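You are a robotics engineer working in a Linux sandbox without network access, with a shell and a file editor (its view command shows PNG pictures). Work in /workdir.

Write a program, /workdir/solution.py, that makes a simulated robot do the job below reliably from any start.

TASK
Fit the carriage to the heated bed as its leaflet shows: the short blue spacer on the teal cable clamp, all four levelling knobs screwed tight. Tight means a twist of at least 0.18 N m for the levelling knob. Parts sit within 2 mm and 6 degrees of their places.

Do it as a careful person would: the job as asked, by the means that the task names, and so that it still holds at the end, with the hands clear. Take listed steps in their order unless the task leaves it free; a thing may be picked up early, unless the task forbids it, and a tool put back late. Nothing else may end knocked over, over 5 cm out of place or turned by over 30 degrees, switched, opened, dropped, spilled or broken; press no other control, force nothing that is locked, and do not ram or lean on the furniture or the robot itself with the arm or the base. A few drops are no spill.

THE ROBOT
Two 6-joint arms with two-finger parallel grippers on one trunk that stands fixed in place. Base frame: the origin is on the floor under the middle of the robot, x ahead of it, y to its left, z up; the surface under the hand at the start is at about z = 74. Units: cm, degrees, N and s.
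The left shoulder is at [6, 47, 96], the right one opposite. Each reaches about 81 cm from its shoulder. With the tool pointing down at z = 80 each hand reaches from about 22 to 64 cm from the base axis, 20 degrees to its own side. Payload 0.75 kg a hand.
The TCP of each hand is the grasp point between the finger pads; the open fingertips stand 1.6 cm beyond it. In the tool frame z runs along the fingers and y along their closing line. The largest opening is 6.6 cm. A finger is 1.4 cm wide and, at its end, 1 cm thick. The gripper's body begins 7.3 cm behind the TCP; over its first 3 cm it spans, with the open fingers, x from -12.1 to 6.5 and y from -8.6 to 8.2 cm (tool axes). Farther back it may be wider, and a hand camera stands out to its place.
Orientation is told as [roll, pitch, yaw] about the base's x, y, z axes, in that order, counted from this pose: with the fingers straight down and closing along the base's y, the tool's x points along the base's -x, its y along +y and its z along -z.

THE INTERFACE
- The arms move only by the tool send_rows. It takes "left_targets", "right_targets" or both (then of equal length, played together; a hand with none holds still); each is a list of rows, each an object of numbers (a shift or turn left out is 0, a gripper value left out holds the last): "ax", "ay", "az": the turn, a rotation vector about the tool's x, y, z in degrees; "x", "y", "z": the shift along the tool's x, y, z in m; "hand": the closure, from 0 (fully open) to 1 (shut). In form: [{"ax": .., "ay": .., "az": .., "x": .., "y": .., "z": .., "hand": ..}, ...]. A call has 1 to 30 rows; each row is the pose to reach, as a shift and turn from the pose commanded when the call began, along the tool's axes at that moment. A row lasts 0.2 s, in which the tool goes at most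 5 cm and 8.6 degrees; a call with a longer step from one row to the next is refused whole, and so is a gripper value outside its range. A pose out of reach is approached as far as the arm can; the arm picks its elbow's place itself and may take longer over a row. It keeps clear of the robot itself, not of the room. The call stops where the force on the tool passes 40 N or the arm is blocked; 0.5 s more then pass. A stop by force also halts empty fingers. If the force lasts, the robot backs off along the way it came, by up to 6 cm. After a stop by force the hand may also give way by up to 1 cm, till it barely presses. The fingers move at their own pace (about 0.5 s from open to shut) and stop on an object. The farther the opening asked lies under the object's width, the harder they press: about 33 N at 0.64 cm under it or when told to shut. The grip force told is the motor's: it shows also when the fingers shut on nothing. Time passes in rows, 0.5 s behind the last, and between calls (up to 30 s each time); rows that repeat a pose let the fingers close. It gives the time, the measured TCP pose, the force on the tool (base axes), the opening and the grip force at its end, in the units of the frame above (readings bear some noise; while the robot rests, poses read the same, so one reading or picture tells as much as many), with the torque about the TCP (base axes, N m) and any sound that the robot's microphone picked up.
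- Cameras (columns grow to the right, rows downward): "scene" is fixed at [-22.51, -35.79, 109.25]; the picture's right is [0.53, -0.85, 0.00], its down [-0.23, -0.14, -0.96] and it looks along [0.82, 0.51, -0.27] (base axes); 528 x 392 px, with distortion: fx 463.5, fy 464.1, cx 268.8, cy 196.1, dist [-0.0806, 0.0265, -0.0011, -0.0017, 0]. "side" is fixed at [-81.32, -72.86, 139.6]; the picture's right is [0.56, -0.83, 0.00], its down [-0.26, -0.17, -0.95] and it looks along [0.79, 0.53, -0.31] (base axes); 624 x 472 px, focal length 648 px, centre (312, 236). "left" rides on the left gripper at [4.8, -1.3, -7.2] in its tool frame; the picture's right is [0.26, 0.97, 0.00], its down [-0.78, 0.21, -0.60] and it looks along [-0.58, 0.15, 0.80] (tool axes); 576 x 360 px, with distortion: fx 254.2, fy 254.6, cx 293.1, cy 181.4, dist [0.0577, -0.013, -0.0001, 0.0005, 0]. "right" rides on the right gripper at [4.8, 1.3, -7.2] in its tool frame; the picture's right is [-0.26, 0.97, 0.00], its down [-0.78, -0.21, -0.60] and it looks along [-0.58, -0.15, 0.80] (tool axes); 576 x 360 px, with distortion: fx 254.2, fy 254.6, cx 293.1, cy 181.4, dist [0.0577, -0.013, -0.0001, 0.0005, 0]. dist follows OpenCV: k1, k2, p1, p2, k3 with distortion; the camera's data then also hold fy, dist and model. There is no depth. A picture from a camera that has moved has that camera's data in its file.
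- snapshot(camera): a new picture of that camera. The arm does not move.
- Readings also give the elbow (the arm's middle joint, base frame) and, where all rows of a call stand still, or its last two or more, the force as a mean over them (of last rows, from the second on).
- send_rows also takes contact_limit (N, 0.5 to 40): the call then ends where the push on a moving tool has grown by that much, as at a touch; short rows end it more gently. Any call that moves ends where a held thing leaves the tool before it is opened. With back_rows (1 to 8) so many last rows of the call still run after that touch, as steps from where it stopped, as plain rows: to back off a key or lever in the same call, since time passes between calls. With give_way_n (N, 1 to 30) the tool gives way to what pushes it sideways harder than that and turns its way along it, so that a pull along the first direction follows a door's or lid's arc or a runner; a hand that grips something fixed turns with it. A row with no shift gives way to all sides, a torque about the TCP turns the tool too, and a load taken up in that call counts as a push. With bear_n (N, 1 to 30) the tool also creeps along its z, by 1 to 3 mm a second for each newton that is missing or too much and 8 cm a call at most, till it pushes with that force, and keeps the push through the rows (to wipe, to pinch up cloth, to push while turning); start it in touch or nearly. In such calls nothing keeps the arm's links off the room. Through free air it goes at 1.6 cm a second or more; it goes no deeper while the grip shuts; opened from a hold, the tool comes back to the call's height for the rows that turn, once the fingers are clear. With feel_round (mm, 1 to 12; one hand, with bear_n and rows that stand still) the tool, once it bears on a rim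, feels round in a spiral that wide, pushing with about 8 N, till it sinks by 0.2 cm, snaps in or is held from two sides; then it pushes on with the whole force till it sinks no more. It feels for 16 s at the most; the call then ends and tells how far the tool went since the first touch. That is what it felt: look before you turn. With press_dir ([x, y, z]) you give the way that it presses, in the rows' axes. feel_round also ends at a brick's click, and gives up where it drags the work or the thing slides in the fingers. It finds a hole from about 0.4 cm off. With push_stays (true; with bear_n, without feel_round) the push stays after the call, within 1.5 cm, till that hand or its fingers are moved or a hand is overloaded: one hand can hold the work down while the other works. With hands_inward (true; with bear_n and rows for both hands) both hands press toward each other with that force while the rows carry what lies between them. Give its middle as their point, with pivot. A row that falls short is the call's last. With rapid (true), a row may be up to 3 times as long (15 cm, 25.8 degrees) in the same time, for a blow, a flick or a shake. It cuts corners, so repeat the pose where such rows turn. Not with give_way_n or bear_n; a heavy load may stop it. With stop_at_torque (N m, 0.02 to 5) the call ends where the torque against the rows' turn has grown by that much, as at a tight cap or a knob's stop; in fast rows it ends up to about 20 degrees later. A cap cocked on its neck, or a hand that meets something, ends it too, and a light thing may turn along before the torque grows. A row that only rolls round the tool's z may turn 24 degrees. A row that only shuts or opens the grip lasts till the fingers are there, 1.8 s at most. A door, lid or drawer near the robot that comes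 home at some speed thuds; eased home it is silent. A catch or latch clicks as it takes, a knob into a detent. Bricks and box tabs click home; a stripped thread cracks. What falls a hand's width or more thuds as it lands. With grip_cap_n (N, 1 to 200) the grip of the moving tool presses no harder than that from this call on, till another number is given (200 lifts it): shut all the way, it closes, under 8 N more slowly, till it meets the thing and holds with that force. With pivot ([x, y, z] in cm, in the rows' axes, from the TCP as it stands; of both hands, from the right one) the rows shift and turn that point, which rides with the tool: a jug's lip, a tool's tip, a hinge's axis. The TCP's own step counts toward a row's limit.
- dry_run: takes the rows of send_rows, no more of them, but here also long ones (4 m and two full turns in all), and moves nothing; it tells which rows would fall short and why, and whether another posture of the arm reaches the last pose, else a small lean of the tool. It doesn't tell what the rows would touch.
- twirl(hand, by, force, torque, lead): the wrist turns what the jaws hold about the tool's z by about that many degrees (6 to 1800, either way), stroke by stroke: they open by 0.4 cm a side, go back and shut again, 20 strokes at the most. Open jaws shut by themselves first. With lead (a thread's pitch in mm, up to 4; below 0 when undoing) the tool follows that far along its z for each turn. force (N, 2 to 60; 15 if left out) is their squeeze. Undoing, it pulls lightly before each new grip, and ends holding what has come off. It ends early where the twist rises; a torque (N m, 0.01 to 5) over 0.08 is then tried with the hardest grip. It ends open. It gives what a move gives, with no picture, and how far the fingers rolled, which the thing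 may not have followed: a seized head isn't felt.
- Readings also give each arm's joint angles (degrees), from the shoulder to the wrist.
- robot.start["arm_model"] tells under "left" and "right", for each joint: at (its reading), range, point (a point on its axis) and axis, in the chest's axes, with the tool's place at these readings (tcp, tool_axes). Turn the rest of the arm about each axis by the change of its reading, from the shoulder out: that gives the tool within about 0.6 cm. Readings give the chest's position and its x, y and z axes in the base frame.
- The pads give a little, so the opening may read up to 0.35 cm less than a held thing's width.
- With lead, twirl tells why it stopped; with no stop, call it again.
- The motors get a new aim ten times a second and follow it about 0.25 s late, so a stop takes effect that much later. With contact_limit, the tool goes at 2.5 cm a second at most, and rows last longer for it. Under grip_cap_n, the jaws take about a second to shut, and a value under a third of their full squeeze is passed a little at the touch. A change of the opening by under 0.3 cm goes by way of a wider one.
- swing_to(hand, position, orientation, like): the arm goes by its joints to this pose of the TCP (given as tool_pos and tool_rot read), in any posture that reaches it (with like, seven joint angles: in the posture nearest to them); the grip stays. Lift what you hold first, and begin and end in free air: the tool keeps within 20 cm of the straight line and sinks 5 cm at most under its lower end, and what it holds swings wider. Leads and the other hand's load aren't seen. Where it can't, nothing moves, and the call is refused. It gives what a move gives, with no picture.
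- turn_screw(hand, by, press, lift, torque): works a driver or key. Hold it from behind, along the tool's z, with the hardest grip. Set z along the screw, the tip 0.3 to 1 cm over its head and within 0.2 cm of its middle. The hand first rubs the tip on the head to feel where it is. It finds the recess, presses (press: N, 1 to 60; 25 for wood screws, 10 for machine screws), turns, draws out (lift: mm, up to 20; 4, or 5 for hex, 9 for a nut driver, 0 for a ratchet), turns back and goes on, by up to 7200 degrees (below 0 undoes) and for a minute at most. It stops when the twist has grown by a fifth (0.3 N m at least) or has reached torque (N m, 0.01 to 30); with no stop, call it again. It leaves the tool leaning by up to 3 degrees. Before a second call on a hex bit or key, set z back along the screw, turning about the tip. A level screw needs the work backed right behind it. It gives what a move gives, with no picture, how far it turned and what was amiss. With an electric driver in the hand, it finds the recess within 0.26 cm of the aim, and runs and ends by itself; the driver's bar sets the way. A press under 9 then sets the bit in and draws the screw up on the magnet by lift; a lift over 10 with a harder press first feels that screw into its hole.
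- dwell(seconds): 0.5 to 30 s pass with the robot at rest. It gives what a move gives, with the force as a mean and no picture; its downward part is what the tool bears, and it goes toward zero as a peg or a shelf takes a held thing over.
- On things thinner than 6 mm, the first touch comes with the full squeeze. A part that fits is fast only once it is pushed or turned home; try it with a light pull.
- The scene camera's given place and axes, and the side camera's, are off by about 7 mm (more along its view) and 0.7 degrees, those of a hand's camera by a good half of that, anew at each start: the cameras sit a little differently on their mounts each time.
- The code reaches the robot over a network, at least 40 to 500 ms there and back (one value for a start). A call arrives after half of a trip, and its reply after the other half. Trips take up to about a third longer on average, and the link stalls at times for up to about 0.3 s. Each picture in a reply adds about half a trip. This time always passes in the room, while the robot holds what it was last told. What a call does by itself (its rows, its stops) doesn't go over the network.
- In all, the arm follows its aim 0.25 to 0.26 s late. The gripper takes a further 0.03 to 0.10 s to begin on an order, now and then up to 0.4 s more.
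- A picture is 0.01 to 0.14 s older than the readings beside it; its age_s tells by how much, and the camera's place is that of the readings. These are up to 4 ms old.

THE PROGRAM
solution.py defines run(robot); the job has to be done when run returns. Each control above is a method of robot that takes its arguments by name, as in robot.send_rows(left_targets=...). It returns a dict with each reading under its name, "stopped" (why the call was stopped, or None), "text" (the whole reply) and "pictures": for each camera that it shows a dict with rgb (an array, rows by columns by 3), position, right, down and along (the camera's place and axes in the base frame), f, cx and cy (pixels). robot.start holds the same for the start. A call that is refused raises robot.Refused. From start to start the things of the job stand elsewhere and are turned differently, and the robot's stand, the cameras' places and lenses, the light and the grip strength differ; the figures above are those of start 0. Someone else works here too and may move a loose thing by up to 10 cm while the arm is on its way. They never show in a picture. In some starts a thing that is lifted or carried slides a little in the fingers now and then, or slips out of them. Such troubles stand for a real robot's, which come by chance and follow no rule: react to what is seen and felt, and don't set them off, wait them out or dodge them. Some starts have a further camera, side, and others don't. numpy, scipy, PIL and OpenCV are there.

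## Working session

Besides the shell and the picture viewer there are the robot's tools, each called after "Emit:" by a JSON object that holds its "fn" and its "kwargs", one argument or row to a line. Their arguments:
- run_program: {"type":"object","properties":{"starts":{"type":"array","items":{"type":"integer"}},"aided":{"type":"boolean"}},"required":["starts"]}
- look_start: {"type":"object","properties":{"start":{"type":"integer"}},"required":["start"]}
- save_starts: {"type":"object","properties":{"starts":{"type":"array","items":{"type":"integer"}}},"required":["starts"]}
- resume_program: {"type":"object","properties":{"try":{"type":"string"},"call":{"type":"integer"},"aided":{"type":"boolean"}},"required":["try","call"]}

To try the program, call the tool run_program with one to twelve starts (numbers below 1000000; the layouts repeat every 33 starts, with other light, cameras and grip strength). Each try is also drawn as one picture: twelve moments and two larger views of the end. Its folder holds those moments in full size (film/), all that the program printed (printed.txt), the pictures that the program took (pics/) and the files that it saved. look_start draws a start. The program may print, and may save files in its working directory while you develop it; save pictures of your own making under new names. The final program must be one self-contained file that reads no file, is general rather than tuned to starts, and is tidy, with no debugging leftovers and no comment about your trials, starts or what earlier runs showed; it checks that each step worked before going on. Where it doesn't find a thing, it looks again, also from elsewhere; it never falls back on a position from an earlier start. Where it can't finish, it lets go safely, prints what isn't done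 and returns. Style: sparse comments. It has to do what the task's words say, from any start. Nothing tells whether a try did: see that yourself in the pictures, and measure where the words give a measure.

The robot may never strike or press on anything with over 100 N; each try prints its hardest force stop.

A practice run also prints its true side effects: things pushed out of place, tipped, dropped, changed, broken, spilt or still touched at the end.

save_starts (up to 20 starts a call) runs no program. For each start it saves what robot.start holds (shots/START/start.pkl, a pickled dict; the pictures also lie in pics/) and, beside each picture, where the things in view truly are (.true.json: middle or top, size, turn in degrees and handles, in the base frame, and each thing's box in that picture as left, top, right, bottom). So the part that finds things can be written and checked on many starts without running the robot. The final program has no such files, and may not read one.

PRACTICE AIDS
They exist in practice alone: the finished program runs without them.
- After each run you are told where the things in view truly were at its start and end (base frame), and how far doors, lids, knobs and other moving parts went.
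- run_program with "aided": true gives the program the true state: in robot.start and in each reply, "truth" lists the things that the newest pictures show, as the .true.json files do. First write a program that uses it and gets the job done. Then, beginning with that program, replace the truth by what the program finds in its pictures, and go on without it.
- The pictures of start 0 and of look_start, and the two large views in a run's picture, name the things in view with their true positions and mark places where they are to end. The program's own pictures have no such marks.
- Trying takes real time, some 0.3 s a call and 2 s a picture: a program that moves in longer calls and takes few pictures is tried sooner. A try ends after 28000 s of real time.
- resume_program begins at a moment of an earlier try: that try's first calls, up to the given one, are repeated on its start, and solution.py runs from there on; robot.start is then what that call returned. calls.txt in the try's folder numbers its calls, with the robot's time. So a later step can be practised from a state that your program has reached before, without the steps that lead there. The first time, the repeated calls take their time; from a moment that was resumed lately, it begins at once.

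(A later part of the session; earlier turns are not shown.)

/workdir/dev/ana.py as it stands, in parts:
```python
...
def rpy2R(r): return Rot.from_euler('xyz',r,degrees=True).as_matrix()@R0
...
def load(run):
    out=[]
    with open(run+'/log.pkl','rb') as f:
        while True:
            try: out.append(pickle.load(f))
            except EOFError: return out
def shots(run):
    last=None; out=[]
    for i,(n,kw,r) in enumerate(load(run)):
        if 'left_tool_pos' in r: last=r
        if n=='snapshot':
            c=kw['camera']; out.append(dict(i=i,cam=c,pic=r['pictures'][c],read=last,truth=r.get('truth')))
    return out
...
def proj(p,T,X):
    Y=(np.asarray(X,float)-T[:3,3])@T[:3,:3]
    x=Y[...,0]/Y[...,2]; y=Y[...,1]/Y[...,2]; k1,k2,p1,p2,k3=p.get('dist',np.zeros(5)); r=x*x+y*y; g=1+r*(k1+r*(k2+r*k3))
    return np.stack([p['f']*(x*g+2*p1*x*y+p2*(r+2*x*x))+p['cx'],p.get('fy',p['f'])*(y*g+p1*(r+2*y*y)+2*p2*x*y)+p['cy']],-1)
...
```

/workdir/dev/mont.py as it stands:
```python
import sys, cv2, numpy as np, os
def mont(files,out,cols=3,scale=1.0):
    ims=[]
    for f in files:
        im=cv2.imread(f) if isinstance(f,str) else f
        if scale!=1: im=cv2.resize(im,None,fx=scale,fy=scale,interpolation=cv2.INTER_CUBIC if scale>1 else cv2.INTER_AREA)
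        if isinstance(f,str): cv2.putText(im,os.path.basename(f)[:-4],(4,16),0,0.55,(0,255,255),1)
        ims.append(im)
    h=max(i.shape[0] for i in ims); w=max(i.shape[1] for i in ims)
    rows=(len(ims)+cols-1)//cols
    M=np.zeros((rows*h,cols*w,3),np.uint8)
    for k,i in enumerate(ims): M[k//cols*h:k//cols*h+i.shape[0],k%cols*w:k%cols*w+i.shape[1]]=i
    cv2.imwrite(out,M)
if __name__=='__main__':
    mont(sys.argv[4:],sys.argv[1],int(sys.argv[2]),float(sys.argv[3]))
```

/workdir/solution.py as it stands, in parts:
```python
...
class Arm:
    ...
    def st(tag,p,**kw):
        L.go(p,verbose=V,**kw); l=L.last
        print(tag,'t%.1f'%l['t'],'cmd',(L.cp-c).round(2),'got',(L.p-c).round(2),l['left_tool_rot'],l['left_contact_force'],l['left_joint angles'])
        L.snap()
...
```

```bash
cd /workdir; cat >> dev/ana.py <<'E'
class Kin:
    def __init__(s,start,side):
        m=start['arm_model'][side]; k=[0,1,3,4,5,6]
        s.q0=np.array(m['at'])[k]; s.pt=np.array(m['point'])[k]; s.ax=np.array(m['axis'])[k]; s.ax/=np.linalg.norm(s.ax,axis=1)[:,None]
        s.T0=np.eye(4); u,_,v=np.linalg.svd(np.array(m['tool_axes']).T); s.T0[:3,:3]=u@v; s.T0[:3,3]=m['tcp']
        s.base=np.array(start['chest position'])
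    def fk(s,q,jac=False):
        T=np.eye(4); T[:3,3]=s.base; A=[];P=[]
        for a,p,d in zip(s.ax,s.pt,np.radians(q-s.q0)):
            A.append(T[:3,:3]@a); P.append(T[:3,:3]@p+T[:3,3])
            E=np.eye(4); E[:3,:3]=Rot.from_rotvec(a*d).as_matrix(); E[:3,3]=p-E[:3,:3]@p; T=T@E
        T=T@s.T0
        if not jac: return T
        A=np.array(A); P=np.array(P)
        return T,np.r_[np.cross(A,T[:3,3]-P).T,A.T]
    def ik(s,p,R,q):
        q=np.array(q,float)
        for _ in range(20):
            T,J=s.fk(q,True); e=np.r_[p-T[:3,3],Rot.from_matrix(R@T[:3,:3].T).as_rotvec()]
            q+=np.degrees(np.linalg.solve(J,e))
            if np.abs(e).max()<1e-6: break
        return q
def q6(r,side): return np.array(r[side+'_joint angles'])[[0,1,3,4,5,6]]
def cmds(run,side):
    L=load(run); st=L[0][2]; p=np.array(st[side+'_tool_pos']); R=rpy2R(st[side+'_tool_rot'])
    for n,kw,r in L[1:]:
        if side+'_targets' in kw:
            w=kw[side+'_targets'][-1]; p=p+R@(100*np.array([w.get(k,0) for k in 'xyz'])); R=R@Rot.from_rotvec([w.get(k,0) for k in ('ax','ay','az')],degrees=True).as_matrix()
        yield n,kw,r,p,R
E
cat > tmp/c.py <<'E'
import sys; sys.path.insert(0,'dev')
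from ana import *
run='runs/005_start0'; K=Kin(load(run)[0][2],'left')
for n,kw,r,p,R in cmds(run,'left'):
    if 'left_tool_pos' not in r: continue
    q=q6(r,'left'); T,J=K.fk(q,True); qm=K.ik(np.array(r['left_tool_pos']),rpy2R(r['left_tool_rot']),q); qc=K.ik(p,R,q)
    tau=J.T@np.r_[np.array(r['left_contact_force'])/100,r['left_wrist_torque']]
    print(r['t'],'fk-rd',T[:3,3]-r['left_tool_pos'],'q',q[[0,1,2,4]],'e',qc-q,'tau',tau)
E
python3 tmp/c.py
```

```text
2.2 fk-rd [0.03 0.03 0.  ] q [33.5 -3.9 91.8 92.6] e [ 0.04  0.03 -0.06  0.04  0.1   0.1 ] tau [-0.11 -0.5  -1.06 -0.02 -0.19  0.02]
5.0 fk-rd [-0.    0.04 -0.04] q [43.3 44.  52.6 83.4] e [ 0.25  0.74 -1.33 -0.07  0.63  0.2 ] tau [-0.38  1.47  3.49 -0.08  2.53  0.  ]
6.3 fk-rd [ 0.05  0.02 -0.  ] q [43.3 47.5 56.7 75.4] e [ 0.25  0.24  0.6  -0.07 -0.41  0.2 ] tau [-0.17 -1.73 -1.36 -0.04 -0.3  -0.02]
8.8 fk-rd [-0.02 -0.03  0.01] q [43.4 47.6 56.9 75.2] e [ 0.15  0.14  0.4  -0.07 -0.21  0.2 ] tau [-0.09 -1.84 -1.18 -0.02 -0.08  0.  ]
13.2 fk-rd [0.01 0.   0.01] q [43.4 47.7 57.  75.1] e [ 0.15  0.04  0.3  -0.07 -0.11  0.2 ] tau [-0.03 -0.87 -0.29  0.01  0.26 -0.01]
14.2 fk-rd [ 0.02 -0.01  0.03] q [43.4 47.7 57.  75.1] e [ 0.07  0.22 -0.04 -0.07  0.06  0.13] tau [ 0.04  0.32  1.8   0.04  1.51 -0.04]
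15.9 fk-rd [-0.04 -0.   -0.09] q [43.4 48.  56.8 75.2] e [ 0.    0.11 -0.2  -0.07  0.12  0.06] tau [0.44 1.3  3.63 0.18 2.61 0.01]
17.6 fk-rd [-0.06  0.01 -0.04] q [43.4 48.2 56.3 75.5] e [-0.07  0.09 -0.05 -0.07 -0.01 -0.02] tau [0.12 1.36 3.7  0.1  2.65 0.05]
19.2 fk-rd [ 0.    0.06 -0.05] q [43.2 48.5 55.7 75.8] e [-0.01  0.17 -0.17 -0.07  0.03 -0.16] tau [0.25 1.6  3.86 0.12 2.7  0.04]
20.9 fk-rd [-0.02  0.03 -0.04] q [43.1 48.8 55.  76.1] e [-0.05  0.25 -0.2  -0.07  0.08 -0.1 ] tau [0.24 1.48 3.65 0.13 2.6  0.01]
22.6 fk-rd [ 0.01 -0.    0.01] q [43.  49.5 53.8 76.6] e [-0.16  0.14 -0.12 -0.07  0.12 -0.21] tau [0.23 2.01 4.19 0.13 2.9  0.06]
24.2 fk-rd [-0.01 -0.03 -0.04] q [43.  49.6 53.7 76.6] e [-0.09 -0.16  0.36 -0.07 -0.06 -0.14] tau [-0.05  0.72  2.72 -0.02  2.17  0.02]
25.9 fk-rd [-0.02 -0.04 -0.03] q [43.  49.6 53.7 76.6] e [-0.02 -0.35  0.73 -0.07 -0.24 -0.07] tau [ 0.02 -1.31 -1.46  0.02 -0.69  0.02]
27.5 fk-rd [-0.05 -0.01 -0.05] q [43.  49.6 54.  76.6] e [ 0.05 -0.55  0.8  -0.07 -0.42  0.  ] tau [-0.23 -2.07 -2.14 -0.07 -0.9   0.02]
29.2 fk-rd [ 0.   -0.02 -0.01] q [43.  49.6 54.6 76.3] e [ 0.19 -0.93  0.93 -0.07 -0.47  0.14] tau [-0.18 -1.73 -2.62 -0.02 -1.5  -0.  ]
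30.8 fk-rd [-0.03 -0.01 -0.02] q [43.1 49.6 55.4 76. ] e [ 0.23 -1.31  0.85 -0.07 -0.51  0.28] tau [-0.13 -1.09 -2.78 -0.02 -1.94 -0.02]
32.4 fk-rd [ 0.04  0.04 -0.01] q [43.2 49.5 56.4 75.5] e [ 0.35 -1.76  0.9  -0.07 -0.51  0.3 ] tau [-0.13 -1.11 -3.25 -0.01 -2.38 -0.  ]
34.1 fk-rd [-0.01  0.04 -0.02] q [43.3 49.5 56.6 75.5] e [ 0.17 -1.93  1.03  0.03 -0.66  0.22] tau [ 0.05 -0.97 -3.02  0.   -2.23 -0.  ]
35.8 fk-rd [0.01 0.01 0.02] q [43.3 49.4 57.4 75. ] e [ 0.09 -2.    0.56  0.03 -0.32  0.15] tau [ 0.06 -0.62 -3.35  0.04 -2.66 -0.02]
37.4 fk-rd [-0.01  0.05 -0.03] q [43.3 49.4 57.7 74.9] e [ 0.02 -2.17  0.58  0.03 -0.37  0.07] tau [-0.24 -0.75 -3.56 -0.06 -2.8   0.02]
39.0 fk-rd [0.03 0.04 0.02] q [43.2 49.1 58.4 74.5] e [-0.03 -2.21  0.52  0.03 -0.27 -0.08] tau [ 0.07 -0.61 -3.71  0.04 -2.98  0.05]
40.7 fk-rd [-0.01  0.02 -0.06] q [43.1 48.7 59.2 74.2] e [-0.09 -2.14  0.35  0.03 -0.27 -0.13] tau [ 0.09 -0.73 -4.    0.05 -3.15  0.03]
42.3 fk-rd [-0.   -0.02  0.06] q [42.9 48.2 59.9 73.9] e [-0.12 -2.13  0.57  0.03 -0.41 -0.16] tau [ 0.25 -0.84 -4.24  0.12 -3.27  0.03]
44.0 fk-rd [ 0.01 -0.04  0.04] q [42.9 48.2 59.9 73.8] e [-0.04 -1.97  0.27  0.03 -0.16 -0.09] tau [-0.36  0.54 -1.07 -0.07 -1.17  0.02]
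45.6 fk-rd [ 0.04  0.05 -0.06] q [42.8 48.2 59.9 73.8] e [ 0.14 -1.8  -0.04  0.03 -0.02 -0.01] tau [0.28 2.   1.43 0.14 0.35 0.03]
47.3 fk-rd [ 0.01 -0.04  0.04] q [42.9 48.1 59.7 73.8] e [ 0.11 -1.54 -0.15  0.03  0.13  0.07] tau [ 0.37  2.36  2.07  0.12  0.61 -0.03]
48.9 fk-rd [ 0.01 -0.   -0.02] q [43.  48.1 59.1 74.1] e [ 0.17 -1.21 -0.18  0.03  0.13  0.22] tau [-0.14  2.09  2.19 -0.07  0.87 -0.01]
50.5 fk-rd [ 0.02  0.   -0.03] q [43.1 48.1 58.7 74.2] e [ 0.22 -0.87 -0.42  0.03  0.33  0.27] tau [-0.24  2.59  3.06 -0.11  1.41 -0.03]
52.2 fk-rd [ 0.02  0.05 -0.02] q [43.3 48.1 57.4 74.9] e [ 0.25 -0.36 -0.1   0.03  0.09  0.2 ] tau [-0.04  1.21  3.01  0.    2.04  0.  ]
53.9 fk-rd [-0.02 -0.01  0.03] q [43.4 48.1 57.2 75.1] e [ 0.15 -0.43  0.03  0.03  0.03  0.2 ] tau [-0.24  1.9   3.25 -0.11  1.93 -0.01]
55.5 fk-rd [0.   0.01 0.01] q [43.4 48.1 57.1 75.3] e [ 0.15 -0.49  0.06  0.03 -0.03  0.2 ] tau [ 0.35  1.7   2.83  0.1   1.67 -0.03]
57.1 fk-rd [ 0.05 -0.02  0.03] q [43.4 48.1 57.  75.4] e [ 0.15 -0.56  0.09  0.03  0.    0.2 ] tau [-0.2   1.06  2.37 -0.06  1.55 -0.06]
58.7 fk-rd [0.01 0.05 0.01] q [43.4 48.1 57.  75.6] e [ 0.15 -0.69 -0.05  0.03  0.08  0.2 ] tau [-0.4   1.13  1.59 -0.11  0.77  0.01]
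60.4 fk-rd [0.04 0.01 0.02] q [43.4 48.1 56.9 75.9] e [ 0.15 -0.82 -0.1   0.03  0.06  0.2 ] tau [-0.11  2.    2.6  -0.02  1.29 -0.01]
62.0 fk-rd [0.03 0.05 0.01] q [43.4 48.1 56.6 76.3] e [ 0.15 -1.01 -0.04  0.03  0.08  0.2 ] tau [-0.06  2.28  2.89 -0.02  1.42  0.  ]
63.6 fk-rd [0.04 0.04 0.01] q [43.4 48.1 56.5 76.3] e [ 0.15 -0.95  0.14  0.03 -0.06  0.2 ] tau [ 0.03  1.84  2.31  0.02  1.12 -0.02]
65.2 fk-rd [0.03 0.04 0.  ] q [43.4 48.1 56.4 76.3] e [ 0.15 -0.88  0.32  0.03 -0.2   0.2 ] tau [-0.13  2.18  3.24  0.04  1.9   0.05]
66.9 fk-rd [0.02 0.05 0.02] q [43.4 48.1 56.3 76.4] e [ 0.15 -0.82  0.5   0.03 -0.44  0.2 ] tau [ 0.23  0.27  0.06  0.07 -0.01 -0.03]
68.5 fk-rd [ 0.05  0.03 -0.01] q [43.4 48.1 56.3 76.2] e [ 0.15 -0.69  0.65  0.03 -0.52  0.2 ] tau [-0.53 -1.06 -1.02 -0.18 -0.29 -0.01]
70.2 fk-rd [0.07 0.01 0.01] q [43.4 48.1 56.3 75.9] e [ 0.15 -0.56  0.79  0.03 -0.5   0.2 ] tau [-0.09 -1.6  -2.35 -0.01 -1.28 -0.03]
71.8 fk-rd [ 0.04  0.03 -0.01] q [43.4 48.1 56.5 75.5] e [ 0.15 -0.36  0.8   0.03 -0.51  0.2 ] tau [-0.17 -1.28 -1.71 -0.06 -0.83 -0.02]
```

```bash
cd /workdir; cat > tmp/c.py <<'E'
import sys; sys.path.insert(0,'dev')
from ana import *
S=pickle.load(open('tmp/bedfit.pkl','rb'))
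gx,gy=np.meshgrid(np.arange(-10,10,0.02),np.arange(-10,10,0.02),indexing='ij')
X=np.stack([gx,gy,0*gx],-1); acc=[]
import importlib
for k in (0,1,3,4,5,6,7,8,10,11,16,18,19):
    s=S[k]; p=s['pic']; uv=proj(p,s['T'],X).astype(np.float32)
    m=np.zeros((360,576),np.uint8)
    ps={'left':[[(0,91),(204,91),(203,118),(64,360),(0,360)],[(576,230),(376,136),(365,158),(402,360),(576,360)]],'right':[[(0,240),(212,143),(222,165),(180,360),(0,360)],[(576,105),(384,99),(384,125),(520,360),(576,360)]]}[s['cam']]
    for q in ps: cv2.fillPoly(m,[np.int32(q)],1)
    m=1-cv2.dilate(m,np.ones((21,21),np.uint8)); m[:3]=0
    g=np.log(p['rgb'].mean(2).astype(np.float32)+20); 
    im=cv2.remap(g,uv[...,0],uv[...,1],cv2.INTER_CUBIC,borderMode=cv2.BORDER_REPLICATE); im-=cv2.GaussianBlur(im,(0,0),20)
    im[cv2.remap(m,uv[...,0],uv[...,1],cv2.INTER_NEAREST)==0]=np.nan; acc.append(im)
M=np.nan_to_num(np.nanmedian(acc,0))
cv2.imwrite('tmp/m.png',np.clip(128+M*900,0,255).astype(np.uint8))
pr=np.r_[M[250:420],M[580:700]].mean(0); pr=cv2.GaussianBlur(pr[None],(0,0),2)[0]
z=[(i+pr[i]/(pr[i]-pr[i+1]))*.02-10 for i in range(len(pr)-1) if pr[i]*pr[i+1]<0]
z=np.array(z); print(z)
E
python3 tmp/c.py 2>&1 | grep -v Warn
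```

```text
  M=np.nan_to_num(np.nanmedian(acc,0))
[-9.93 -9.04 -7.78 -7.42 -7.04 -6.7  -6.32 -5.99 -5.59 -5.26 -4.87 -4.54 -4.15 -3.82 -3.44 -3.11 -2.72 -2.39 -2.   -1.67 -1.26 -0.93 -0.54 -0.21  0.17  0.51  0.89  1.23  1.61  1.95  2.35  2.68  3.07
  3.41  3.79  4.12  4.51  4.85  5.22  5.57  5.96  6.31  6.68  7.03  7.4   7.78  9.03]
```

View /workdir/tmp/m.png

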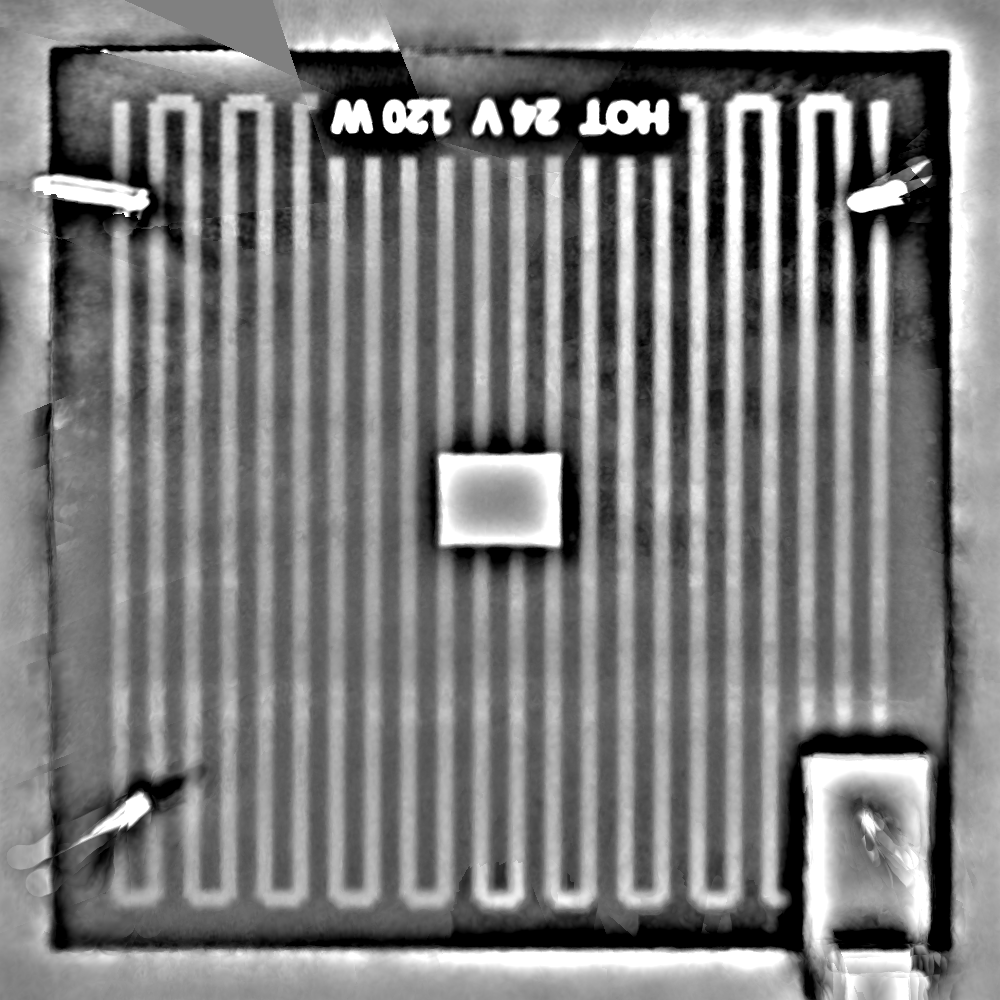

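```bash
cd /workdir; mkdir -p src; cat > src/a_geom.py <<'E'
"""Fit the carriage to the heated bed: spacers, carriage, levelling knobs.

Lengths are in cm. Poses are 4x4 matrices; a twist is a shift followed by a
rotation vector in radians. The heated bed is the yardstick: each picture of it
refines both its place and the joint errors of the arm that took the picture.
"""
import cv2
import numpy as np
from scipy.spatial.transform import Rotation

DEG = np.pi / 180
UP = np.array([0.0, 0.0, 1.0])
TOOL_DOWN = np.diag([-1.0, 1.0, -1.0])


# ---------------------------------------------------------------- geometry

def norm(v):
    return np.linalg.norm(v, axis=-1)


def unit(v):
    v = np.asarray(v, float)
    return v / np.maximum(norm(v), 1e-9)[..., None]


def wrap(angle, period=360.0):
    return (angle + period / 2) % period - period / 2


def heading(v):
    return np.arctan2(v[1], v[0]) / DEG


def level(angle):
    return np.array([np.cos(angle * DEG), np.sin(angle * DEG), 0.0])


def turn(axis, degrees):
    return Rotation.from_rotvec(unit(axis) * degrees * DEG).as_matrix()


def swing(a, b):
    """The smallest rotation that takes direction a to direction b."""
    return turn(np.cross(a, b), between(a, b))


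def between(a, b):
    return np.arctan2(norm(np.cross(a, b)), np.dot(a, b)) / DEG


def pose(position=(0, 0, 0), rotation=None):
    T = np.eye(4)
    T[:3, 3] = position
    if rotation is not None:
        u, _, v = np.linalg.svd(rotation)
        T[:3, :3] = u @ v
    return T


def inverse(T):
    return np.linalg.inv(T)


def carry(T, points):
    return np.asarray(points, float) @ T[:3, :3].T + T[:3, 3]


def shifted(T, shift):
    return pose(shift) @ T


def from_twist(x):
    return pose(x[:3], Rotation.from_rotvec(x[3:]).as_matrix())


def to_twist(T):
    return np.r_[T[:3, 3], Rotation.from_matrix(T[:3, :3]).as_rotvec()]


def difference(goal, now):
    """Shift and turn from one pose to another, in base axes."""
    spin = Rotation.from_matrix(goal[:3, :3] @ now[:3, :3].T).as_rotvec()
    return np.r_[goal[:3, 3] - now[:3, 3], spin]


def spread(shift, degrees):
    """Covariance of a twist from its standard deviations."""
    return np.diag(np.r_[np.ones(3) * shift, np.ones(3) * degrees * DEG] ** 2)


def ramp(x, low, high):
    return np.clip((x - low) / (high - low), 0, 1)


E
cat > src/b_view.py <<'E'
# ---------------------------------------------------------------- pictures

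def sample(image, uv):
    flat = np.clip(uv.reshape(-1, 2), -1e4, 1e4).astype(np.float32)
    grid = np.r_[flat, np.zeros((512 - len(flat) % 512, 2), np.float32)].reshape(-1, 512, 2)
    out = cv2.remap(image, grid, None, cv2.INTER_LINEAR, borderMode=cv2.BORDER_REPLICATE)
    depth = image.shape[2:]
    return out.reshape((-1,) + depth)[:len(flat)].reshape(uv.shape[:-1] + depth)


def shares(rgb):
    return np.moveaxis(rgb / (rgb.sum(-1, keepdims=True) + 30), -1, 0)


class View:
    """One picture. Points are given in the camera's own frame."""

    def __init__(self, picture, gains=1.0):
        self.rgb = (picture["rgb"] * np.float32(gains)).astype(np.float32)
        self.shape = self.rgb.shape[:2]
        self.focal = np.array([picture["f"], picture.get("fy", picture["f"])])
        self.centre = np.array([picture["cx"], picture["cy"]])
        self.dist = np.array(picture.get("dist", np.zeros(5)), float)
        axes = np.c_[picture["right"], picture["down"], picture["along"]]
        self.told = pose(picture["position"], axes)
        self.camera = self.told
        self.free = np.zeros(self.shape, np.float32)
        self.free[3:-3, 3:-3] = 1

    def project(self, points):
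        xy = np.clip(points[..., :2] / np.maximum(points[..., 2:], 0.1), -1.6, 1.6)
        x, y = xy[..., 0], xy[..., 1]
        k1, k2, p1, p2, k3 = self.dist
        r = x * x + y * y
        g = 1 + r * (k1 + r * (k2 + r * k3))
        u = x * g + 2 * p1 * x * y + p2 * (r + 2 * x * x)
        v = y * g + 2 * p2 * x * y + p1 * (r + 2 * y * y)
        return np.stack([u, v], -1) * self.focal + self.centre

    def rays(self, uv):
        flat = ((np.reshape(uv, (-1, 2)) - self.centre) / self.focal)[:, None]
        xy = cv2.undistortPoints(flat, np.eye(3), self.dist)[:, 0]
        return np.c_[xy, np.ones(len(xy))]

    def on_level(self, uv, height):
        """Base-frame points where the pixels' rays meet a level plane."""
        rays = self.rays(uv) @ self.camera[:3, :3].T
        eye = self.camera[:3, 3]
        return eye + rays * ((height - eye[2]) / np.minimum(rays[:, 2], -1e-3))[:, None]

    def pixels(self, points):
        return self.project(carry(inverse(self.camera), points))

    def sees(self, uv):
        return sample(self.free, uv) > 0.99

    def hide(self, points, margin):
        hull = cv2.convexHull(self.project(points).round().astype(np.int32))
        cv2.fillConvexPoly(self.free, hull, 0)
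        cv2.polylines(self.free, [hull], True, 0, 2 * margin)


class Edges:
    """Sample points on a thing's edges: place, direction and the way out."""

    def __init__(self, points, along, out, test):
        self.points = np.asarray(points, float)
        self.along = np.broadcast_to(np.asarray(along, float), self.points.shape)
        self.out = np.broadcast_to(np.asarray(out, float), self.points.shape)
        self.test = test

    def only(self, keep):
        return Edges(self.points[keep], self.along[keep], self.out[keep], self.test)

    def drawn(self, view, T):
        uv = view.project(carry(T, self.points))
        tangent = unit(view.project(carry(T, self.points + 0.01 * self.along)) - uv)
        normal = tangent[:, ::-1] * [1, -1]
        out = view.project(carry(T, self.points + 0.01 * self.out)) - uv
        return uv, normal * np.where((out * normal).sum(1) < 0, -1, 1)[:, None]

    def measure(self, view, T, reach):
        """Points in view, the pixels found for them, their normals and which were found."""
        uv, normal = self.drawn(view, T)
        seen = view.sees(uv)
        uv, normal = uv[seen], normal[seen]
        steps = np.arange(-reach - 3, reach + 3.01, 0.5)
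        line = uv[:, None] + steps[:, None] * normal[:, None]
        across = (normal[:, ::-1] * [1, -1])[:, None]
        colour = sum(sample(view.rgb, line + s * across) for s in (-1, 0, 1)) / 3
        slope = norm(colour[:, 7:-5] - colour[:, 5:-7])
        score = slope * self.test(colour[:, 1:-11], colour[:, 11:-1])
        score[:, 1:-1] *= (slope[:, 1:-1] >= slope[:, 2:]) & (slope[:, 1:-1] >= slope[:, :-2])
        score *= np.exp(-0.7 * (steps[6:-6] / reach) ** 2)
        i, k = np.arange(len(uv)), score[:, 1:-1].argmax(1) + 1
        a, b, c = slope[i, k - 1], slope[i, k], slope[i, k + 1]
        offset = steps[k + 6] + 0.25 * np.clip((a - c) / np.minimum(a - 2 * b + c, -1e-6), -1, 1)
        found = uv + offset[:, None] * normal
        return self.points[seen], found, normal, (score[i, k] > 2.5) & view.sees(found)


def segment(a, b, out, test, step):
    a, b = np.array(a, float), np.array(b, float)
    count = max(2, int(norm(b - a) / step))
    share = (np.arange(count)[:, None] + 1) / (count + 1)
    return Edges(a + share * (b - a), unit(b - a), out, test)


def circle(centre, radius, test, count, inward=False):
    a = (np.arange(count) + 0.5) * 2 * np.pi / count
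    out = np.c_[np.cos(a), np.sin(a), 0 * a]
    return Edges(centre + radius * out, np.cross(UP, out), -out if inward else out, test)


def rectangle(x0, x1, y0, y1, z, test, step):
    corners = np.array([[x0, y0, z], [x1, y0, z], [x1, y1, z], [x0, y1, z]], float)
    return joined([segment(a, b, np.cross(unit(b - a), UP), test, step)
                   for a, b in zip(corners, np.roll(corners, -1, 0))])


def joined(edges):
    fields = [np.concatenate([getattr(e, f) for e in edges]) for f in ("points", "along", "out")]
    return Edges(*fields, edges[0].test)


def facing(edges, eye):
    return ((eye - edges.points) * edges.out).sum(1) > 0


def outline(edges, eye, depth):
    """Top edges of a slab, moved to its foot where the side shows."""
    drop = np.outer(facing(edges, eye) * depth, UP)
    return Edges(edges.points - drop, edges.along, edges.out, edges.test)


class Fit:
    """Pose of a thing in one or more views, fitted to the edges of its model.

    `model(eye, reach)` lists the edges to be seen from `eye`; `looks` pairs each
    view with the pose of the working frame in its camera; `doubt` is the
    covariance of the guess, as a twist in the thing's frame.
    """

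    def __init__(self, looks, model, guess, doubt, reaches):
        prior = np.linalg.inv(doubt)
        self.twist = np.zeros(6)
        for reach in reaches:
            marks = []
            for view, frame in looks:
                T = frame @ guess @ from_twist(self.twist)
                found = [e.measure(view, T, reach) for e in model(inverse(T)[:3, 3], reach)]
                marks.append([np.concatenate(field) for field in zip(*found)])
            for _ in range(4):
                rows = [self._linearise(view, frame @ guess, *mark)
                        for (view, frame), mark in zip(looks, marks)]
                slope, error, good = (np.concatenate(field) for field in zip(*rows))
                soft = 0.25 * reach
                weight = good / (1 + (error / soft) ** 2) / max(1.0, soft) ** 2
                total = prior + slope.T @ (slope * weight[:, None])
                self.twist += np.linalg.solve(total, slope.T @ (weight * error) - prior @ self.twist)
        self.pose = guess @ from_twist(self.twist)
        self.doubt = np.linalg.inv(total)
        self.marks = marks
        self.hits = int((good & (np.abs(error) < 1.0)).sum())
        self.share = self.hits / max(1, len(error))

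    def _linearise(self, view, T, points, found, normal, good):
        def across(twist):
            return (view.project(carry(T @ from_twist(twist), points)) * normal).sum(1)

        now = across(self.twist)
        slope = np.stack([across(self.twist + d) - now for d in 1e-4 * np.eye(6)], 1) / 1e-4
        return slope, (found * normal).sum(1) - now, good


E
cat > src/c_models.py <<'E'
# ---------------------------------------------------------------- the fingers

TIP = 1.6


def darker(inside, outside):
    return ramp(outside.sum(-1) - inside.sum(-1), 15, 60)


def finger_edges(gap):
    edges = []
    for side in (-1, 1):
        front, back = (np.array([x, side * gap / 2, TIP]) for x in (0.53, -0.53))
        edges += [segment(front, back, (0, -side, 0.3), darker, 0.17),
                  segment(front, front + (0.59, side * 1.34, -3), (1, 0, 1), darker, 0.25),
                  segment(back, back + (-0.8, side * 0.15, -3), (-1, -side, 0), darker, 0.25)]
    return joined(edges)


def nominal_mount(sign):
    axes = [[0.256 * sign, 0.9665, 0], [-0.776, 0.2055 * sign, -0.5965], [-0.5765, 0.153 * sign, 0.8025]]
    return pose((4.8, -1.3 * sign, -7.2), np.transpose(axes))


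# ---------------------------------------------------------------- the heated bed

PLATE_HALF, PLATE_THICK = 9.0, 0.3
SCREWS = np.array([[6, 7.2, 0], [6, -7.2, 0], [-6, -7.2, 0], [-6, 7.2, 0]])
SCREW_TOP, CLAMP_TOP = 3.05, 0.6
TRACE_PITCH = 0.7231


def plate_test(inside, outside):
    (ri, gi, bi), (ro, go, bo) = shares(inside), shares(outside)
    plain = ramp(np.abs(ri - gi), 0.07, 0.04) * ramp(np.abs(ro - go), 0.1, 0.06)
    return plain * ramp((ro - bo) - (ri - bi), 0.015, 0.045)


def patch_test(inside, outside):
    (ri, _, bi), (ro, _, bo) = shares(inside), shares(outside)
    return ramp((ri - bi) - (ro - bo), 0.04, 0.1) * ramp(ro - bo, 0.15, 0.08)


def clamp_test(inside, outside):
    (ri, gi, _), (ro, go, _) = shares(inside), shares(outside)
    return ramp(gi - ri, 0.04, 0.09) * np.maximum(ramp(go - ro, 0.1, 0.05), darker(outside, inside))


def plug_test(inside, outside):
    (ri, gi, bi), (ro, go, bo) = shares(inside), shares(outside)
    yellow = ramp(gi - bi, 0.12, 0.2) * ramp(ri - gi, 0.16, 0.1) * ramp(ri - gi, -0.05, -0.02)
    return yellow * np.maximum(ramp(np.minimum(ro, go) - bo, 0.18, 0.12), darker(outside, inside))


class Traces(Edges):
    """The heater's bright tracks, measured by the phase of their pattern."""

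    def measure(self, view, T, reach):
        phase = np.linspace(-2 * np.pi, 2 * np.pi, 24, endpoint=False) + np.pi / 12
        step = self.out[:, None] * (phase * TRACE_PITCH / (2 * np.pi))[:, None]
        line = view.project(carry(T, self.points[:, None] + step))
        seen = view.sees(line).all(1) & (norm(line[:, 0] - line[:, -1]) > 13)
        points, out = self.points[seen], self.out[seen]
        strip = points[:, None] + step[seen]
        grey = sum(sample(view.rgb, view.project(carry(T, strip + s * self.along[seen][:, None]))).mean(-1)
                   for s in (-0.2, -0.1, 0, 0.1, 0.2)) / 5
        basis = np.c_[np.cos(phase), np.sin(phase), phase ** 0, phase, phase ** 2]
        terms = grey @ np.linalg.pinv(basis).T
        size, rest = np.hypot(terms[:, 0], terms[:, 1]), (grey - terms @ basis.T).std(1)
        shift = np.arctan2(terms[:, 1], terms[:, 0]) * TRACE_PITCH / (2 * np.pi)
        found = view.project(carry(T, points + out * shift[:, None]))
        normal = self.only(seen).drawn(view, T)[1]
        return points, found, normal, (size > 1.5) & (size > 1.8 * rest) & (size < 30)


def unhidden(edges, eye, covers):
    """Drops points whose line of sight passes through (height, test) covers."""
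    keep = np.ones(len(edges.points), bool)
    for height, covered in covers:
        rise = (height - edges.points[:, 2:]) / np.maximum(eye[2] - edges.points[:, 2:], 0.1)
        keep &= ~(covered((edges.points + rise * (eye - edges.points))[:, :2]) & (rise[:, 0] > 0.01))
    return type(edges)(edges.points[keep], edges.along[keep], edges.out[keep], edges.test)


def box_cover(x0, x1, y0, y1):
    return lambda p: (p[:, 0] > x0) & (p[:, 0] < x1) & (p[:, 1] > y0) & (p[:, 1] < y1)


def disc_cover(centre, radius):
    return lambda p: norm(p - centre[:2]) < radius


def bed_model(covers=()):
    plate = rectangle(-PLATE_HALF, PLATE_HALF, -PLATE_HALF, PLATE_HALF, 0, plate_test, 0.35)
    blocks = [rectangle(-0.9, 0.9, -1.2, 1.2, 0.02, patch_test, 0.25),
              rectangle(4.5, 9.8, 6.0, 8.4, CLAMP_TOP, clamp_test, 0.25),
              rectangle(8.2, 9.8, 6.3, 8.1, 1.4, plug_test, 0.25)]
    blocks[1] = blocks[1].only(blocks[1].points[:, 0] < 8)
    grid = np.array([[x, -7.595 + k * TRACE_PITCH, 0] for k in range(1, 21) for x in np.arange(-6.4, 7.3, 0.8)])
    grid = grid[(np.abs(grid[:, 0]) > 1.3) | (np.abs(grid[:, 1]) > 2.1)]
    traces = Traces(grid, (1, 0, 0), (0, 1, 0), None)
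    clamp = [(z, box_cover(4.2, 10.1, 5.7, 8.7)) for z in (0.2, CLAMP_TOP)]
    covers = list(covers) + [(1.4, box_cover(8, 10, 6.1, 8.3))]

    def model(eye, reach):
        low = [outline(plate, eye, PLATE_THICK)] + [traces] * (reach < 3)
        return [unhidden(e, eye, covers + clamp) for e in low] + [unhidden(e, eye, covers) for e in blocks]

    return model


E
cat > tmp/c.py <<'E'
import sys; sys.path.insert(0,'dev')
from ana import load, shots, Kin, q6, rpy2R, mont
import pickle
exec(''.join(open('src/'+f).read() for f in ('a_geom.py','b_view.py','c_models.py')))
np.set_printoptions(suppress=True,precision=2,linewidth=200)
B=pose([46.5,5.5,75.1])
def mask(v,c):
    ps={'left':[[(0,91),(204,91),(203,118),(64,360),(0,360)],[(576,230),(376,136),(365,158),(402,360),(576,360)]],'right':[[(0,240),(212,143),(222,165),(180,360),(0,360)],[(576,105),(384,99),(384,125),(520,360),(576,360)]]}[c]
    for p in ps: cv2.fillPoly(v.free,[np.int32(p)],0); cv2.polylines(v.free,[np.int32(p)],True,0,10)
out=[]
for run,sel in (('runs/004_start0',list(range(17))+list(range(25,31))),('runs/005_start0',range(38))):
  S=shots(run); st=load(run)[0][2]
  for k in sel:
    s=S[k]; c=s['cam']; v=View(s['pic']); mask(v,c); K=Kin(st,c)
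    T0=K.T0.copy(); T0[:3,3]+=K.base; Mg=inverse(T0)@View(st['pictures'][c]).told
    tool=v.told@inverse(Mg)
    T=v.told.copy()
    if c=='left': T=pose(T[:3,3]+[.5,.2,.45],Rotation.from_rotvec([-2.4,1,5],degrees=True).as_matrix()@T[:3,:3])
    f=Fit([(v,inverse(T))],bed_model(),B,spread(.6,2.),(12,8,5,3,2,2))
    cam=B@inverse(f.pose)@T
    d=difference(cam,v.told)
    out.append(dict(run=run,c=c,cam=cam,tool=tool,q=K.ik(tool[:3,3],tool[:3,:3],q6(s['read'],c)),doubt=f.doubt,Mg=Mg,F=s['read'][c+'_contact_force']))
    print(c[0],out[-1]['q'].round(1),'dp',d[:3],'dr',d[3:]/DEG,f.hits,'%.2f'%f.share,'sd',np.sqrt(np.diag(f.doubt))[3:]/DEG)
pickle.dump(out,open('tmp/poses.pkl','wb'))
E
python3 tmp/c.py
```

```text
l [44.1 46.6 44.1 -0.  89.5 44.1] dp [0.59 0.41 0.49] dr [-2.85  1.31  4.91] 412 0.98 sd [0.25 0.3  0.08]
l [41.6 60.5 25.1 -0.  94.7 41.8] dp [0.63 0.35 0.47] dr [-2.71  1.24  4.68] 306 0.94 sd [0.21 0.36 0.11]
l [ 43.6  51.6  43.4 -10.7  76.7  45.1] dp [-1.06  1.2   1.22] dr [-6.38 -1.43  3.22] 133 0.69 sd [0.54 0.83 0.34]
l [40.2 53.2 35.2  0.  91.6 -0. ] dp [0.53 0.   0.39] dr [-2.69  1.44  4.8 ] 341 0.94 sd [0.25 0.28 0.12]
l [ 43.5  51.8  41.8  -0.1  88.7 -46.1] dp [ 0.17 -0.05  0.11] dr [-2.82  1.67  4.99] 397 0.94 sd [0.16 0.2  0.07]
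l [44.2 49.8 45.7 -0.1 87.  -1.1] dp [ 0.48 -0.11  0.35] dr [-2.46  1.37  5.14] 430 0.95 sd [0.19 0.18 0.07]
l [43.7 49.6 42.2 -0.2 88.5 83.1] dp [0.65 0.54 0.56] dr [-2.28  1.6   4.99] 373 0.95 sd [0.26 0.24 0.07]
l [ 44.   49.2  49.8  -0.1  82.9 134. ] dp [0.44 0.74 0.46] dr [-2.04  1.83  5.29] 281 0.98 sd [0.24 0.21 0.08]
l [44.1 49.3 49.4 -0.1 83.  84.5] dp [0.73 0.55 0.58] dr [-2.34  1.64  5.33] 346 0.97 sd [0.2  0.19 0.06]
l [45.2 35.9 82.4 -0.1 63.6 45.6] dp [-0.07  0.04 -0.7 ] dr [-1.65 -2.1   5.78] 207 0.72 sd [0.33 0.2  0.09]
l [41.3 42.8 66.4 -0.1 70.8 41.2] dp [0.49 0.2  0.35] dr [-2.62  0.64  5.88] 302 0.97 sd [0.12 0.2  0.07]
l [45.6 54.3 46.3 -0.1 79.4 45.4] dp [0.65 0.25 0.47] dr [-2.56  1.3   5.42] 382 0.98 sd [0.13 0.14 0.07]
l [36.7 54.3 47.3 -0.2 78.8  6.6] dp [0.44 0.08 0.27] dr [-3.02  0.68  5.39] 193 0.88 sd [0.2  0.36 0.14]
l [36.5 54.3 46.5 -0.1 79.4 66.1] dp [0.38 0.53 0.42] dr [-2.71 -0.02  5.05] 133 0.88 sd [0.54 0.81 0.23]
l [ 36.4  54.3  46.5  -0.1  79.4 116.2] dp [0.5  0.82 0.47] dr [-2.45  1.49  5.41] 209 0.90 sd [0.36 0.27 0.09]
l [ 43.9  45.6  67.   -0.3  69.4 123.8] dp [0.48 0.74 0.49] dr [-2.08  1.41  5.95] 157 0.98 sd [0.36 0.45 0.13]
l [44.1 42.6 63.1 -0.2 76.7 44.5] dp [0.63 0.24 0.43] dr [-2.56  1.09  5.72] 361 0.94 sd [0.16 0.19 0.06]
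r [52.3 64.1 16.8  0.  99.1 52.9] dp [ 0.07 -0.24 -0.25] dr [-0.29 -0.83  0.65] 358 0.97 sd [0.18 0.2  0.07]
r [49.5 68.  14.6  0.1 97.  27.1] dp [ 0.38 -0.24 -0.24] dr [ 0.04 -0.28  0.74] 351 0.97 sd [0.15 0.19 0.09]
r [49.3 66.9 20.3  0.2 93.9 86.6] dp [-0.04 -0.32 -0.21] dr [-0.23 -0.58  0.63] 171 0.97 sd [0.35 0.29 0.09]
r [ 51.5  58.7  32.  -16.9  81.2  60.9] dp [ 0.17 -0.22 -0.23] dr [-0.51 -0.63  0.5 ] 120 0.97 sd [0.32 0.91 0.25]
l [45.  33.8 82.7  0.1 63.9 44.9] dp [0.57 0.14 0.39] dr [-2.3   1.04  6.17] 319 0.96 sd [0.15 0.16 0.07]
l [45.  39.7 83.7  0.  56.3 44.9] dp [0.61 0.17 0.35] dr [-2.4   0.88  6.49] 232 0.86 sd [0.2  0.1  0.06]
l [43.3 47.6 56.8  0.1 75.2 43.3] dp [0.6  0.24 0.43] dr [-2.65  1.06  5.58] 345 0.94 sd [0.14 0.18 0.07]
l [43.4 47.7 56.8  0.1 75.2 43.3] dp [0.59 0.27 0.42] dr [-2.65  1.02  5.58] 345 0.94 sd [0.14 0.18 0.07]
l [43.4 47.8 56.9  0.1 75.2 43.3] dp [0.59 0.25 0.42] dr [-2.71  1.03  5.59] 342 0.93 sd [0.14 0.17 0.07]
l [43.4 48.  56.7  0.1 75.2 43.3] dp [0.6  0.25 0.44] dr [-2.67  1.02  5.59] 345 0.94 sd [0.14 0.17 0.07]
l [43.3 48.3 56.1  0.1 75.5 43.3] dp [0.6  0.25 0.44] dr [-2.65  1.04  5.59] 345 0.94 sd [0.14 0.17 0.07]
l [43.2 48.6 55.5  0.1 75.9 43.2] dp [0.6  0.24 0.43] dr [-2.63  1.03  5.59] 336 0.94 sd [0.14 0.18 0.07]
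l [43.1 48.9 54.8  0.1 76.1 43.1] dp [0.61 0.23 0.45] dr [-2.6   1.07  5.55] 339 0.95 sd [0.14 0.18 0.07]
l [43.  49.6 53.6  0.1 76.6 43. ] dp [0.6  0.26 0.43] dr [-2.64  1.02  5.52] 333 0.95 sd [0.14 0.18 0.07]
l [43.  49.6 53.6  0.1 76.7 43. ] dp [0.59 0.25 0.43] dr [-2.6   1.    5.52] 337 0.95 sd [0.14 0.19 0.07]
l [43.  49.7 53.6  0.1 76.7 42.9] dp [0.62 0.26 0.44] dr [-2.66  1.08  5.53] 337 0.95 sd [0.14 0.18 0.07]
l [43.  49.6 53.9  0.1 76.6 43. ] dp [0.62 0.26 0.43] dr [-2.69  1.06  5.51] 335 0.95 sd [0.14 0.18 0.07]
l [43.  49.6 54.6  0.1 76.3 43. ] dp [0.62 0.26 0.42] dr [-2.65  1.02  5.57] 333 0.94 sd [0.13 0.17 0.07]
l [43.1 49.6 55.3  0.1 76.  42.9] dp [0.59 0.24 0.41] dr [-2.58  0.96  5.61] 331 0.94 sd [0.13 0.16 0.07]
l [43.2 49.6 56.3  0.1 75.5 43.2] dp [0.58 0.21 0.42] dr [-2.55  0.95  5.64] 336 0.95 sd [0.12 0.15 0.06]
l [43.3 49.5 56.6  0.1 75.4 43.2] dp [0.58 0.2  0.41] dr [-2.53  0.96  5.66] 333 0.94 sd [0.12 0.15 0.06]
l [43.3 49.5 57.3  0.1 75.  43.2] dp [0.61 0.21 0.41] dr [-2.47  0.91  5.68] 331 0.95 sd [0.12 0.15 0.06]
l [43.3 49.4 57.6  0.1 74.9 43.2] dp [0.6  0.18 0.41] dr [-2.42  0.88  5.72] 332 0.95 sd [0.11 0.15 0.06]
l [43.2 49.2 58.4  0.  74.5 43.2] dp [0.6  0.19 0.42] dr [-2.43  0.88  5.72] 326 0.94 sd [0.11 0.15 0.06]
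l [43.1 48.7 59.2  0.1 74.2 43.1] dp [0.59 0.2  0.41] dr [-2.45  0.87  5.73] 319 0.94 sd [0.11 0.15 0.06]
l [42.9 48.3 59.8  0.1 73.9 42.8] dp [0.56 0.2  0.4 ] dr [-2.44  0.8   5.76] 320 0.96 sd [0.11 0.15 0.06]
l [42.8 48.3 59.8  0.1 73.9 42.8] dp [0.56 0.18 0.41] dr [-2.41  0.82  5.79] 319 0.96 sd [0.11 0.15 0.06]
l [42.8 48.2 59.8  0.1 73.8 42.8] dp [0.58 0.18 0.42] dr [-2.4   0.85  5.75] 317 0.95 sd [0.11 0.15 0.06]
l [42.8 48.2 59.7  0.  73.8 42.8] dp [0.57 0.17 0.43] dr [-2.43  0.85  5.73] 319 0.94 sd [0.11 0.15 0.06]
l [43.  48.1 59.   0.  74.2 42.9] dp [0.58 0.22 0.39] dr [-2.56  0.88  5.71] 326 0.94 sd [0.12 0.16 0.06]
l [43.1 48.2 58.4  0.1 74.4 43. ] dp [0.58 0.24 0.42] dr [-2.6   0.93  5.66] 333 0.95 sd [0.12 0.16 0.06]
l [43.3 48.2 57.2  0.1 75.  43.2] dp [0.56 0.22 0.4 ] dr [-2.58  0.98  5.64] 344 0.95 sd [0.13 0.17 0.07]
l [43.3 48.2 57.1  0.1 75.1 43.2] dp [0.57 0.2  0.41] dr [-2.53  1.    5.64] 342 0.94 sd [0.14 0.17 0.07]
l [43.3 48.2 57.1  0.1 75.2 43.3] dp [0.58 0.22 0.43] dr [-2.62  0.99  5.62] 343 0.94 sd [0.14 0.17 0.07]
l [43.4 48.2 57.   0.1 75.5 43.3] dp [0.59 0.21 0.43] dr [-2.57  1.01  5.63] 346 0.95 sd [0.14 0.17 0.07]
l [43.4 48.2 56.9  0.1 75.6 43.3] dp [0.58 0.22 0.44] dr [-2.57  1.01  5.63] 346 0.95 sd [0.14 0.17 0.07]
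l [43.4 48.2 56.8  0.  75.9 43.3] dp [0.58 0.21 0.43] dr [-2.54  0.98  5.61] 342 0.95 sd [0.14 0.17 0.07]
l [43.4 48.3 56.3  0.1 76.4 43.3] dp [0.56 0.24 0.44] dr [-2.56  0.96  5.59] 348 0.96 sd [0.14 0.17 0.07]
l [43.4 48.2 56.3  0.1 76.4 43.3] dp [0.55 0.25 0.43] dr [-2.61  0.95  5.59] 345 0.94 sd [0.13 0.17 0.07]
l [43.4 48.2 56.2  0.  76.4 43.3] dp [0.56 0.25 0.42] dr [-2.58  1.    5.56] 345 0.94 sd [0.14 0.17 0.07]
l [43.4 48.2 56.1  0.1 76.4 43.3] dp [0.56 0.24 0.42] dr [-2.57  0.99  5.56] 346 0.94 sd [0.14 0.17 0.07]
l [43.4 48.2 56.1  0.  76.2 43.3] dp [0.56 0.25 0.42] dr [-2.61  1.    5.57] 347 0.95 sd [0.14 0.17 0.07]
l [43.4 48.2 56.1  0.  76.  43.3] dp [0.56 0.27 0.42] dr [-2.65  1.01  5.58] 343 0.93 sd [0.14 0.17 0.07]
l [43.4 48.2 56.4  0.  75.6 43.3] dp [0.59 0.25 0.42] dr [-2.68  1.05  5.57] 346 0.94 sd [0.14 0.17 0.07]
```

```bash
cd /workdir; cat > tmp/c2.py <<'E'
import sys; sys.path.insert(0,'dev')
from ana import load, shots, Kin, q6, rpy2R, mont
import pickle
from scipy.optimize import least_squares
exec(''.join(open('src/'+f).read() for f in ('a_geom.py','b_view.py','c_models.py')))
np.set_printoptions(suppress=True,precision=2,linewidth=200)
D=pickle.load(open('tmp/poses.pkl','rb')); st=load('runs/004_start0')[0][2]
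D=[d for i,d in enumerate(D) if d['c']=='left' and i not in (2,9) and (i<23 or i%8==0)]
K=Kin(st,'left'); B=pose([46.5,5.5,75.1])
def pred(x,d):
    T,J=K.fk(d['q'],True)
    dq=x[:6].copy()
    dq[1]+=x[12]*(-J[2,1]-55)/30; dq[2]+=x[13]*(-J[2,2]-30)/30
    return K.fk(d['q']+dq)@nominal_mount(1)@from_twist(np.r_[x[6:9],x[9:12]*DEG])
def f(x,sag):
    r=[]
    for d in D:
        e=to_twist(inverse(inverse(d['cam'])@B)@(inverse(pred(x,d))@B))
        r.append(np.linalg.cholesky(np.linalg.inv(d['doubt'])).T@e)
    return np.r_[np.concatenate(r),x[6:9]/.5,x[9:12]/.5,x[12:]/sag]
for sag in (1e-3,2):
    s=least_squares(f,np.zeros(14),args=(sag,)); print(s.x,s.cost*2/len(D)/6)
    print((nominal_mount(1)@from_twist(np.r_[s.x[6:9],s.x[9:12]*DEG]))[:3,3])
for d in D:
    e=difference(d['cam'],pred(s.x,d)); print(d['q'].round(0),e[:3],e[3:]/DEG)
E
python3 tmp/c2.py
```

```text
[-1.13 -0.39  0.39  3.07 -0.41  3.66  0.32  0.25  0.01 -0.42 -0.09 -0.1   0.    0.  ] 2.132638580064441
[ 4.68 -0.94 -7.34]
[-1.14 -0.49  0.42  3.09 -0.39  3.64  0.31  0.21  0.07 -0.43 -0.06 -0.08  0.14 -0.21] 2.0744616115507046
[ 4.68 -0.95 -7.27]
[44. 47. 44. -0. 90. 44.] [-0.04  0.17  0.01] [-0.37 -0.08  0.03]
[42. 60. 25. -0. 95. 42.] [-0.06  0.06 -0.01] [-0.17 -0.04  0.07]
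[40. 53. 35.  0. 92. -0.] [ 0.03 -0.07  0.08] [0.23 0.12 0.03]
[ 43.  52.  42.  -0.  89. -46.] [-0.02 -0.02  0.01] [ 0.07 -0.07 -0.06]
[44. 50. 46. -0. 87. -1.] [ 0.01 -0.1   0.06] [ 0.26 -0.03 -0.01]
[44. 50. 42. -0. 88. 83.] [0.02 0.04 0.03] [-0.11  0.13  0.05]
[ 44.  49.  50.  -0.  83. 134.] [0.02 0.05 0.02] [-0.16  0.05 -0.01]
[44. 49. 49. -0. 83. 84.] [0.08 0.08 0.05] [-0.29  0.22  0.04]
[41. 43. 66. -0. 71. 41.] [-0.13  0.03 -0.1 ] [-0.15 -0.5   0.03]
[46. 54. 46. -0. 79. 45.] [-0.06  0.06 -0.01] [-0.17 -0.11  0.01]
[37. 54. 47. -0. 79.  7.] [-0.09  0.01 -0.07] [-0.12 -0.38 -0.07]
[36. 54. 46. -0. 79. 66.] [-0.29  0.09 -0.1 ] [-0.26 -1.11 -0.35]
[ 36.  54.  46.  -0.  79. 116.] [ 0.01  0.09 -0.02] [-0.28  0.06  0.  ]
[ 44.  46.  67.  -0.  69. 124.] [-0.03  0.08  0.04] [-0.33 -0.14 -0.05]
[44. 43. 63. -0. 77. 45.] [ 0.    0.08 -0.01] [-0.26 -0.11  0.06]
[45. 34. 83.  0. 64. 45.] [-0.02  0.04 -0.04] [-0.09 -0.13 -0.05]
[45. 40. 84.  0. 56. 45.] [-0.04  0.08 -0.08] [-0.29 -0.2  -0.05]
[43. 48. 57.  0. 75. 43.] [-0.07  0.08 -0.05] [-0.2  -0.29 -0.04]
[43. 50. 54.  0. 77. 43.] [-0.06  0.07 -0.03] [-0.2  -0.22 -0.02]
[43. 49. 58.  0. 74. 43.] [-0.07  0.02 -0.03] [-0.12 -0.29 -0.04]
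[43. 48. 57.  0. 75. 43.] [-0.1   0.04 -0.06] [-0.17 -0.29 -0.02]
[43. 48. 56.  0. 76. 43.] [-0.1   0.06 -0.04] [-0.18 -0.26 -0.05]
```

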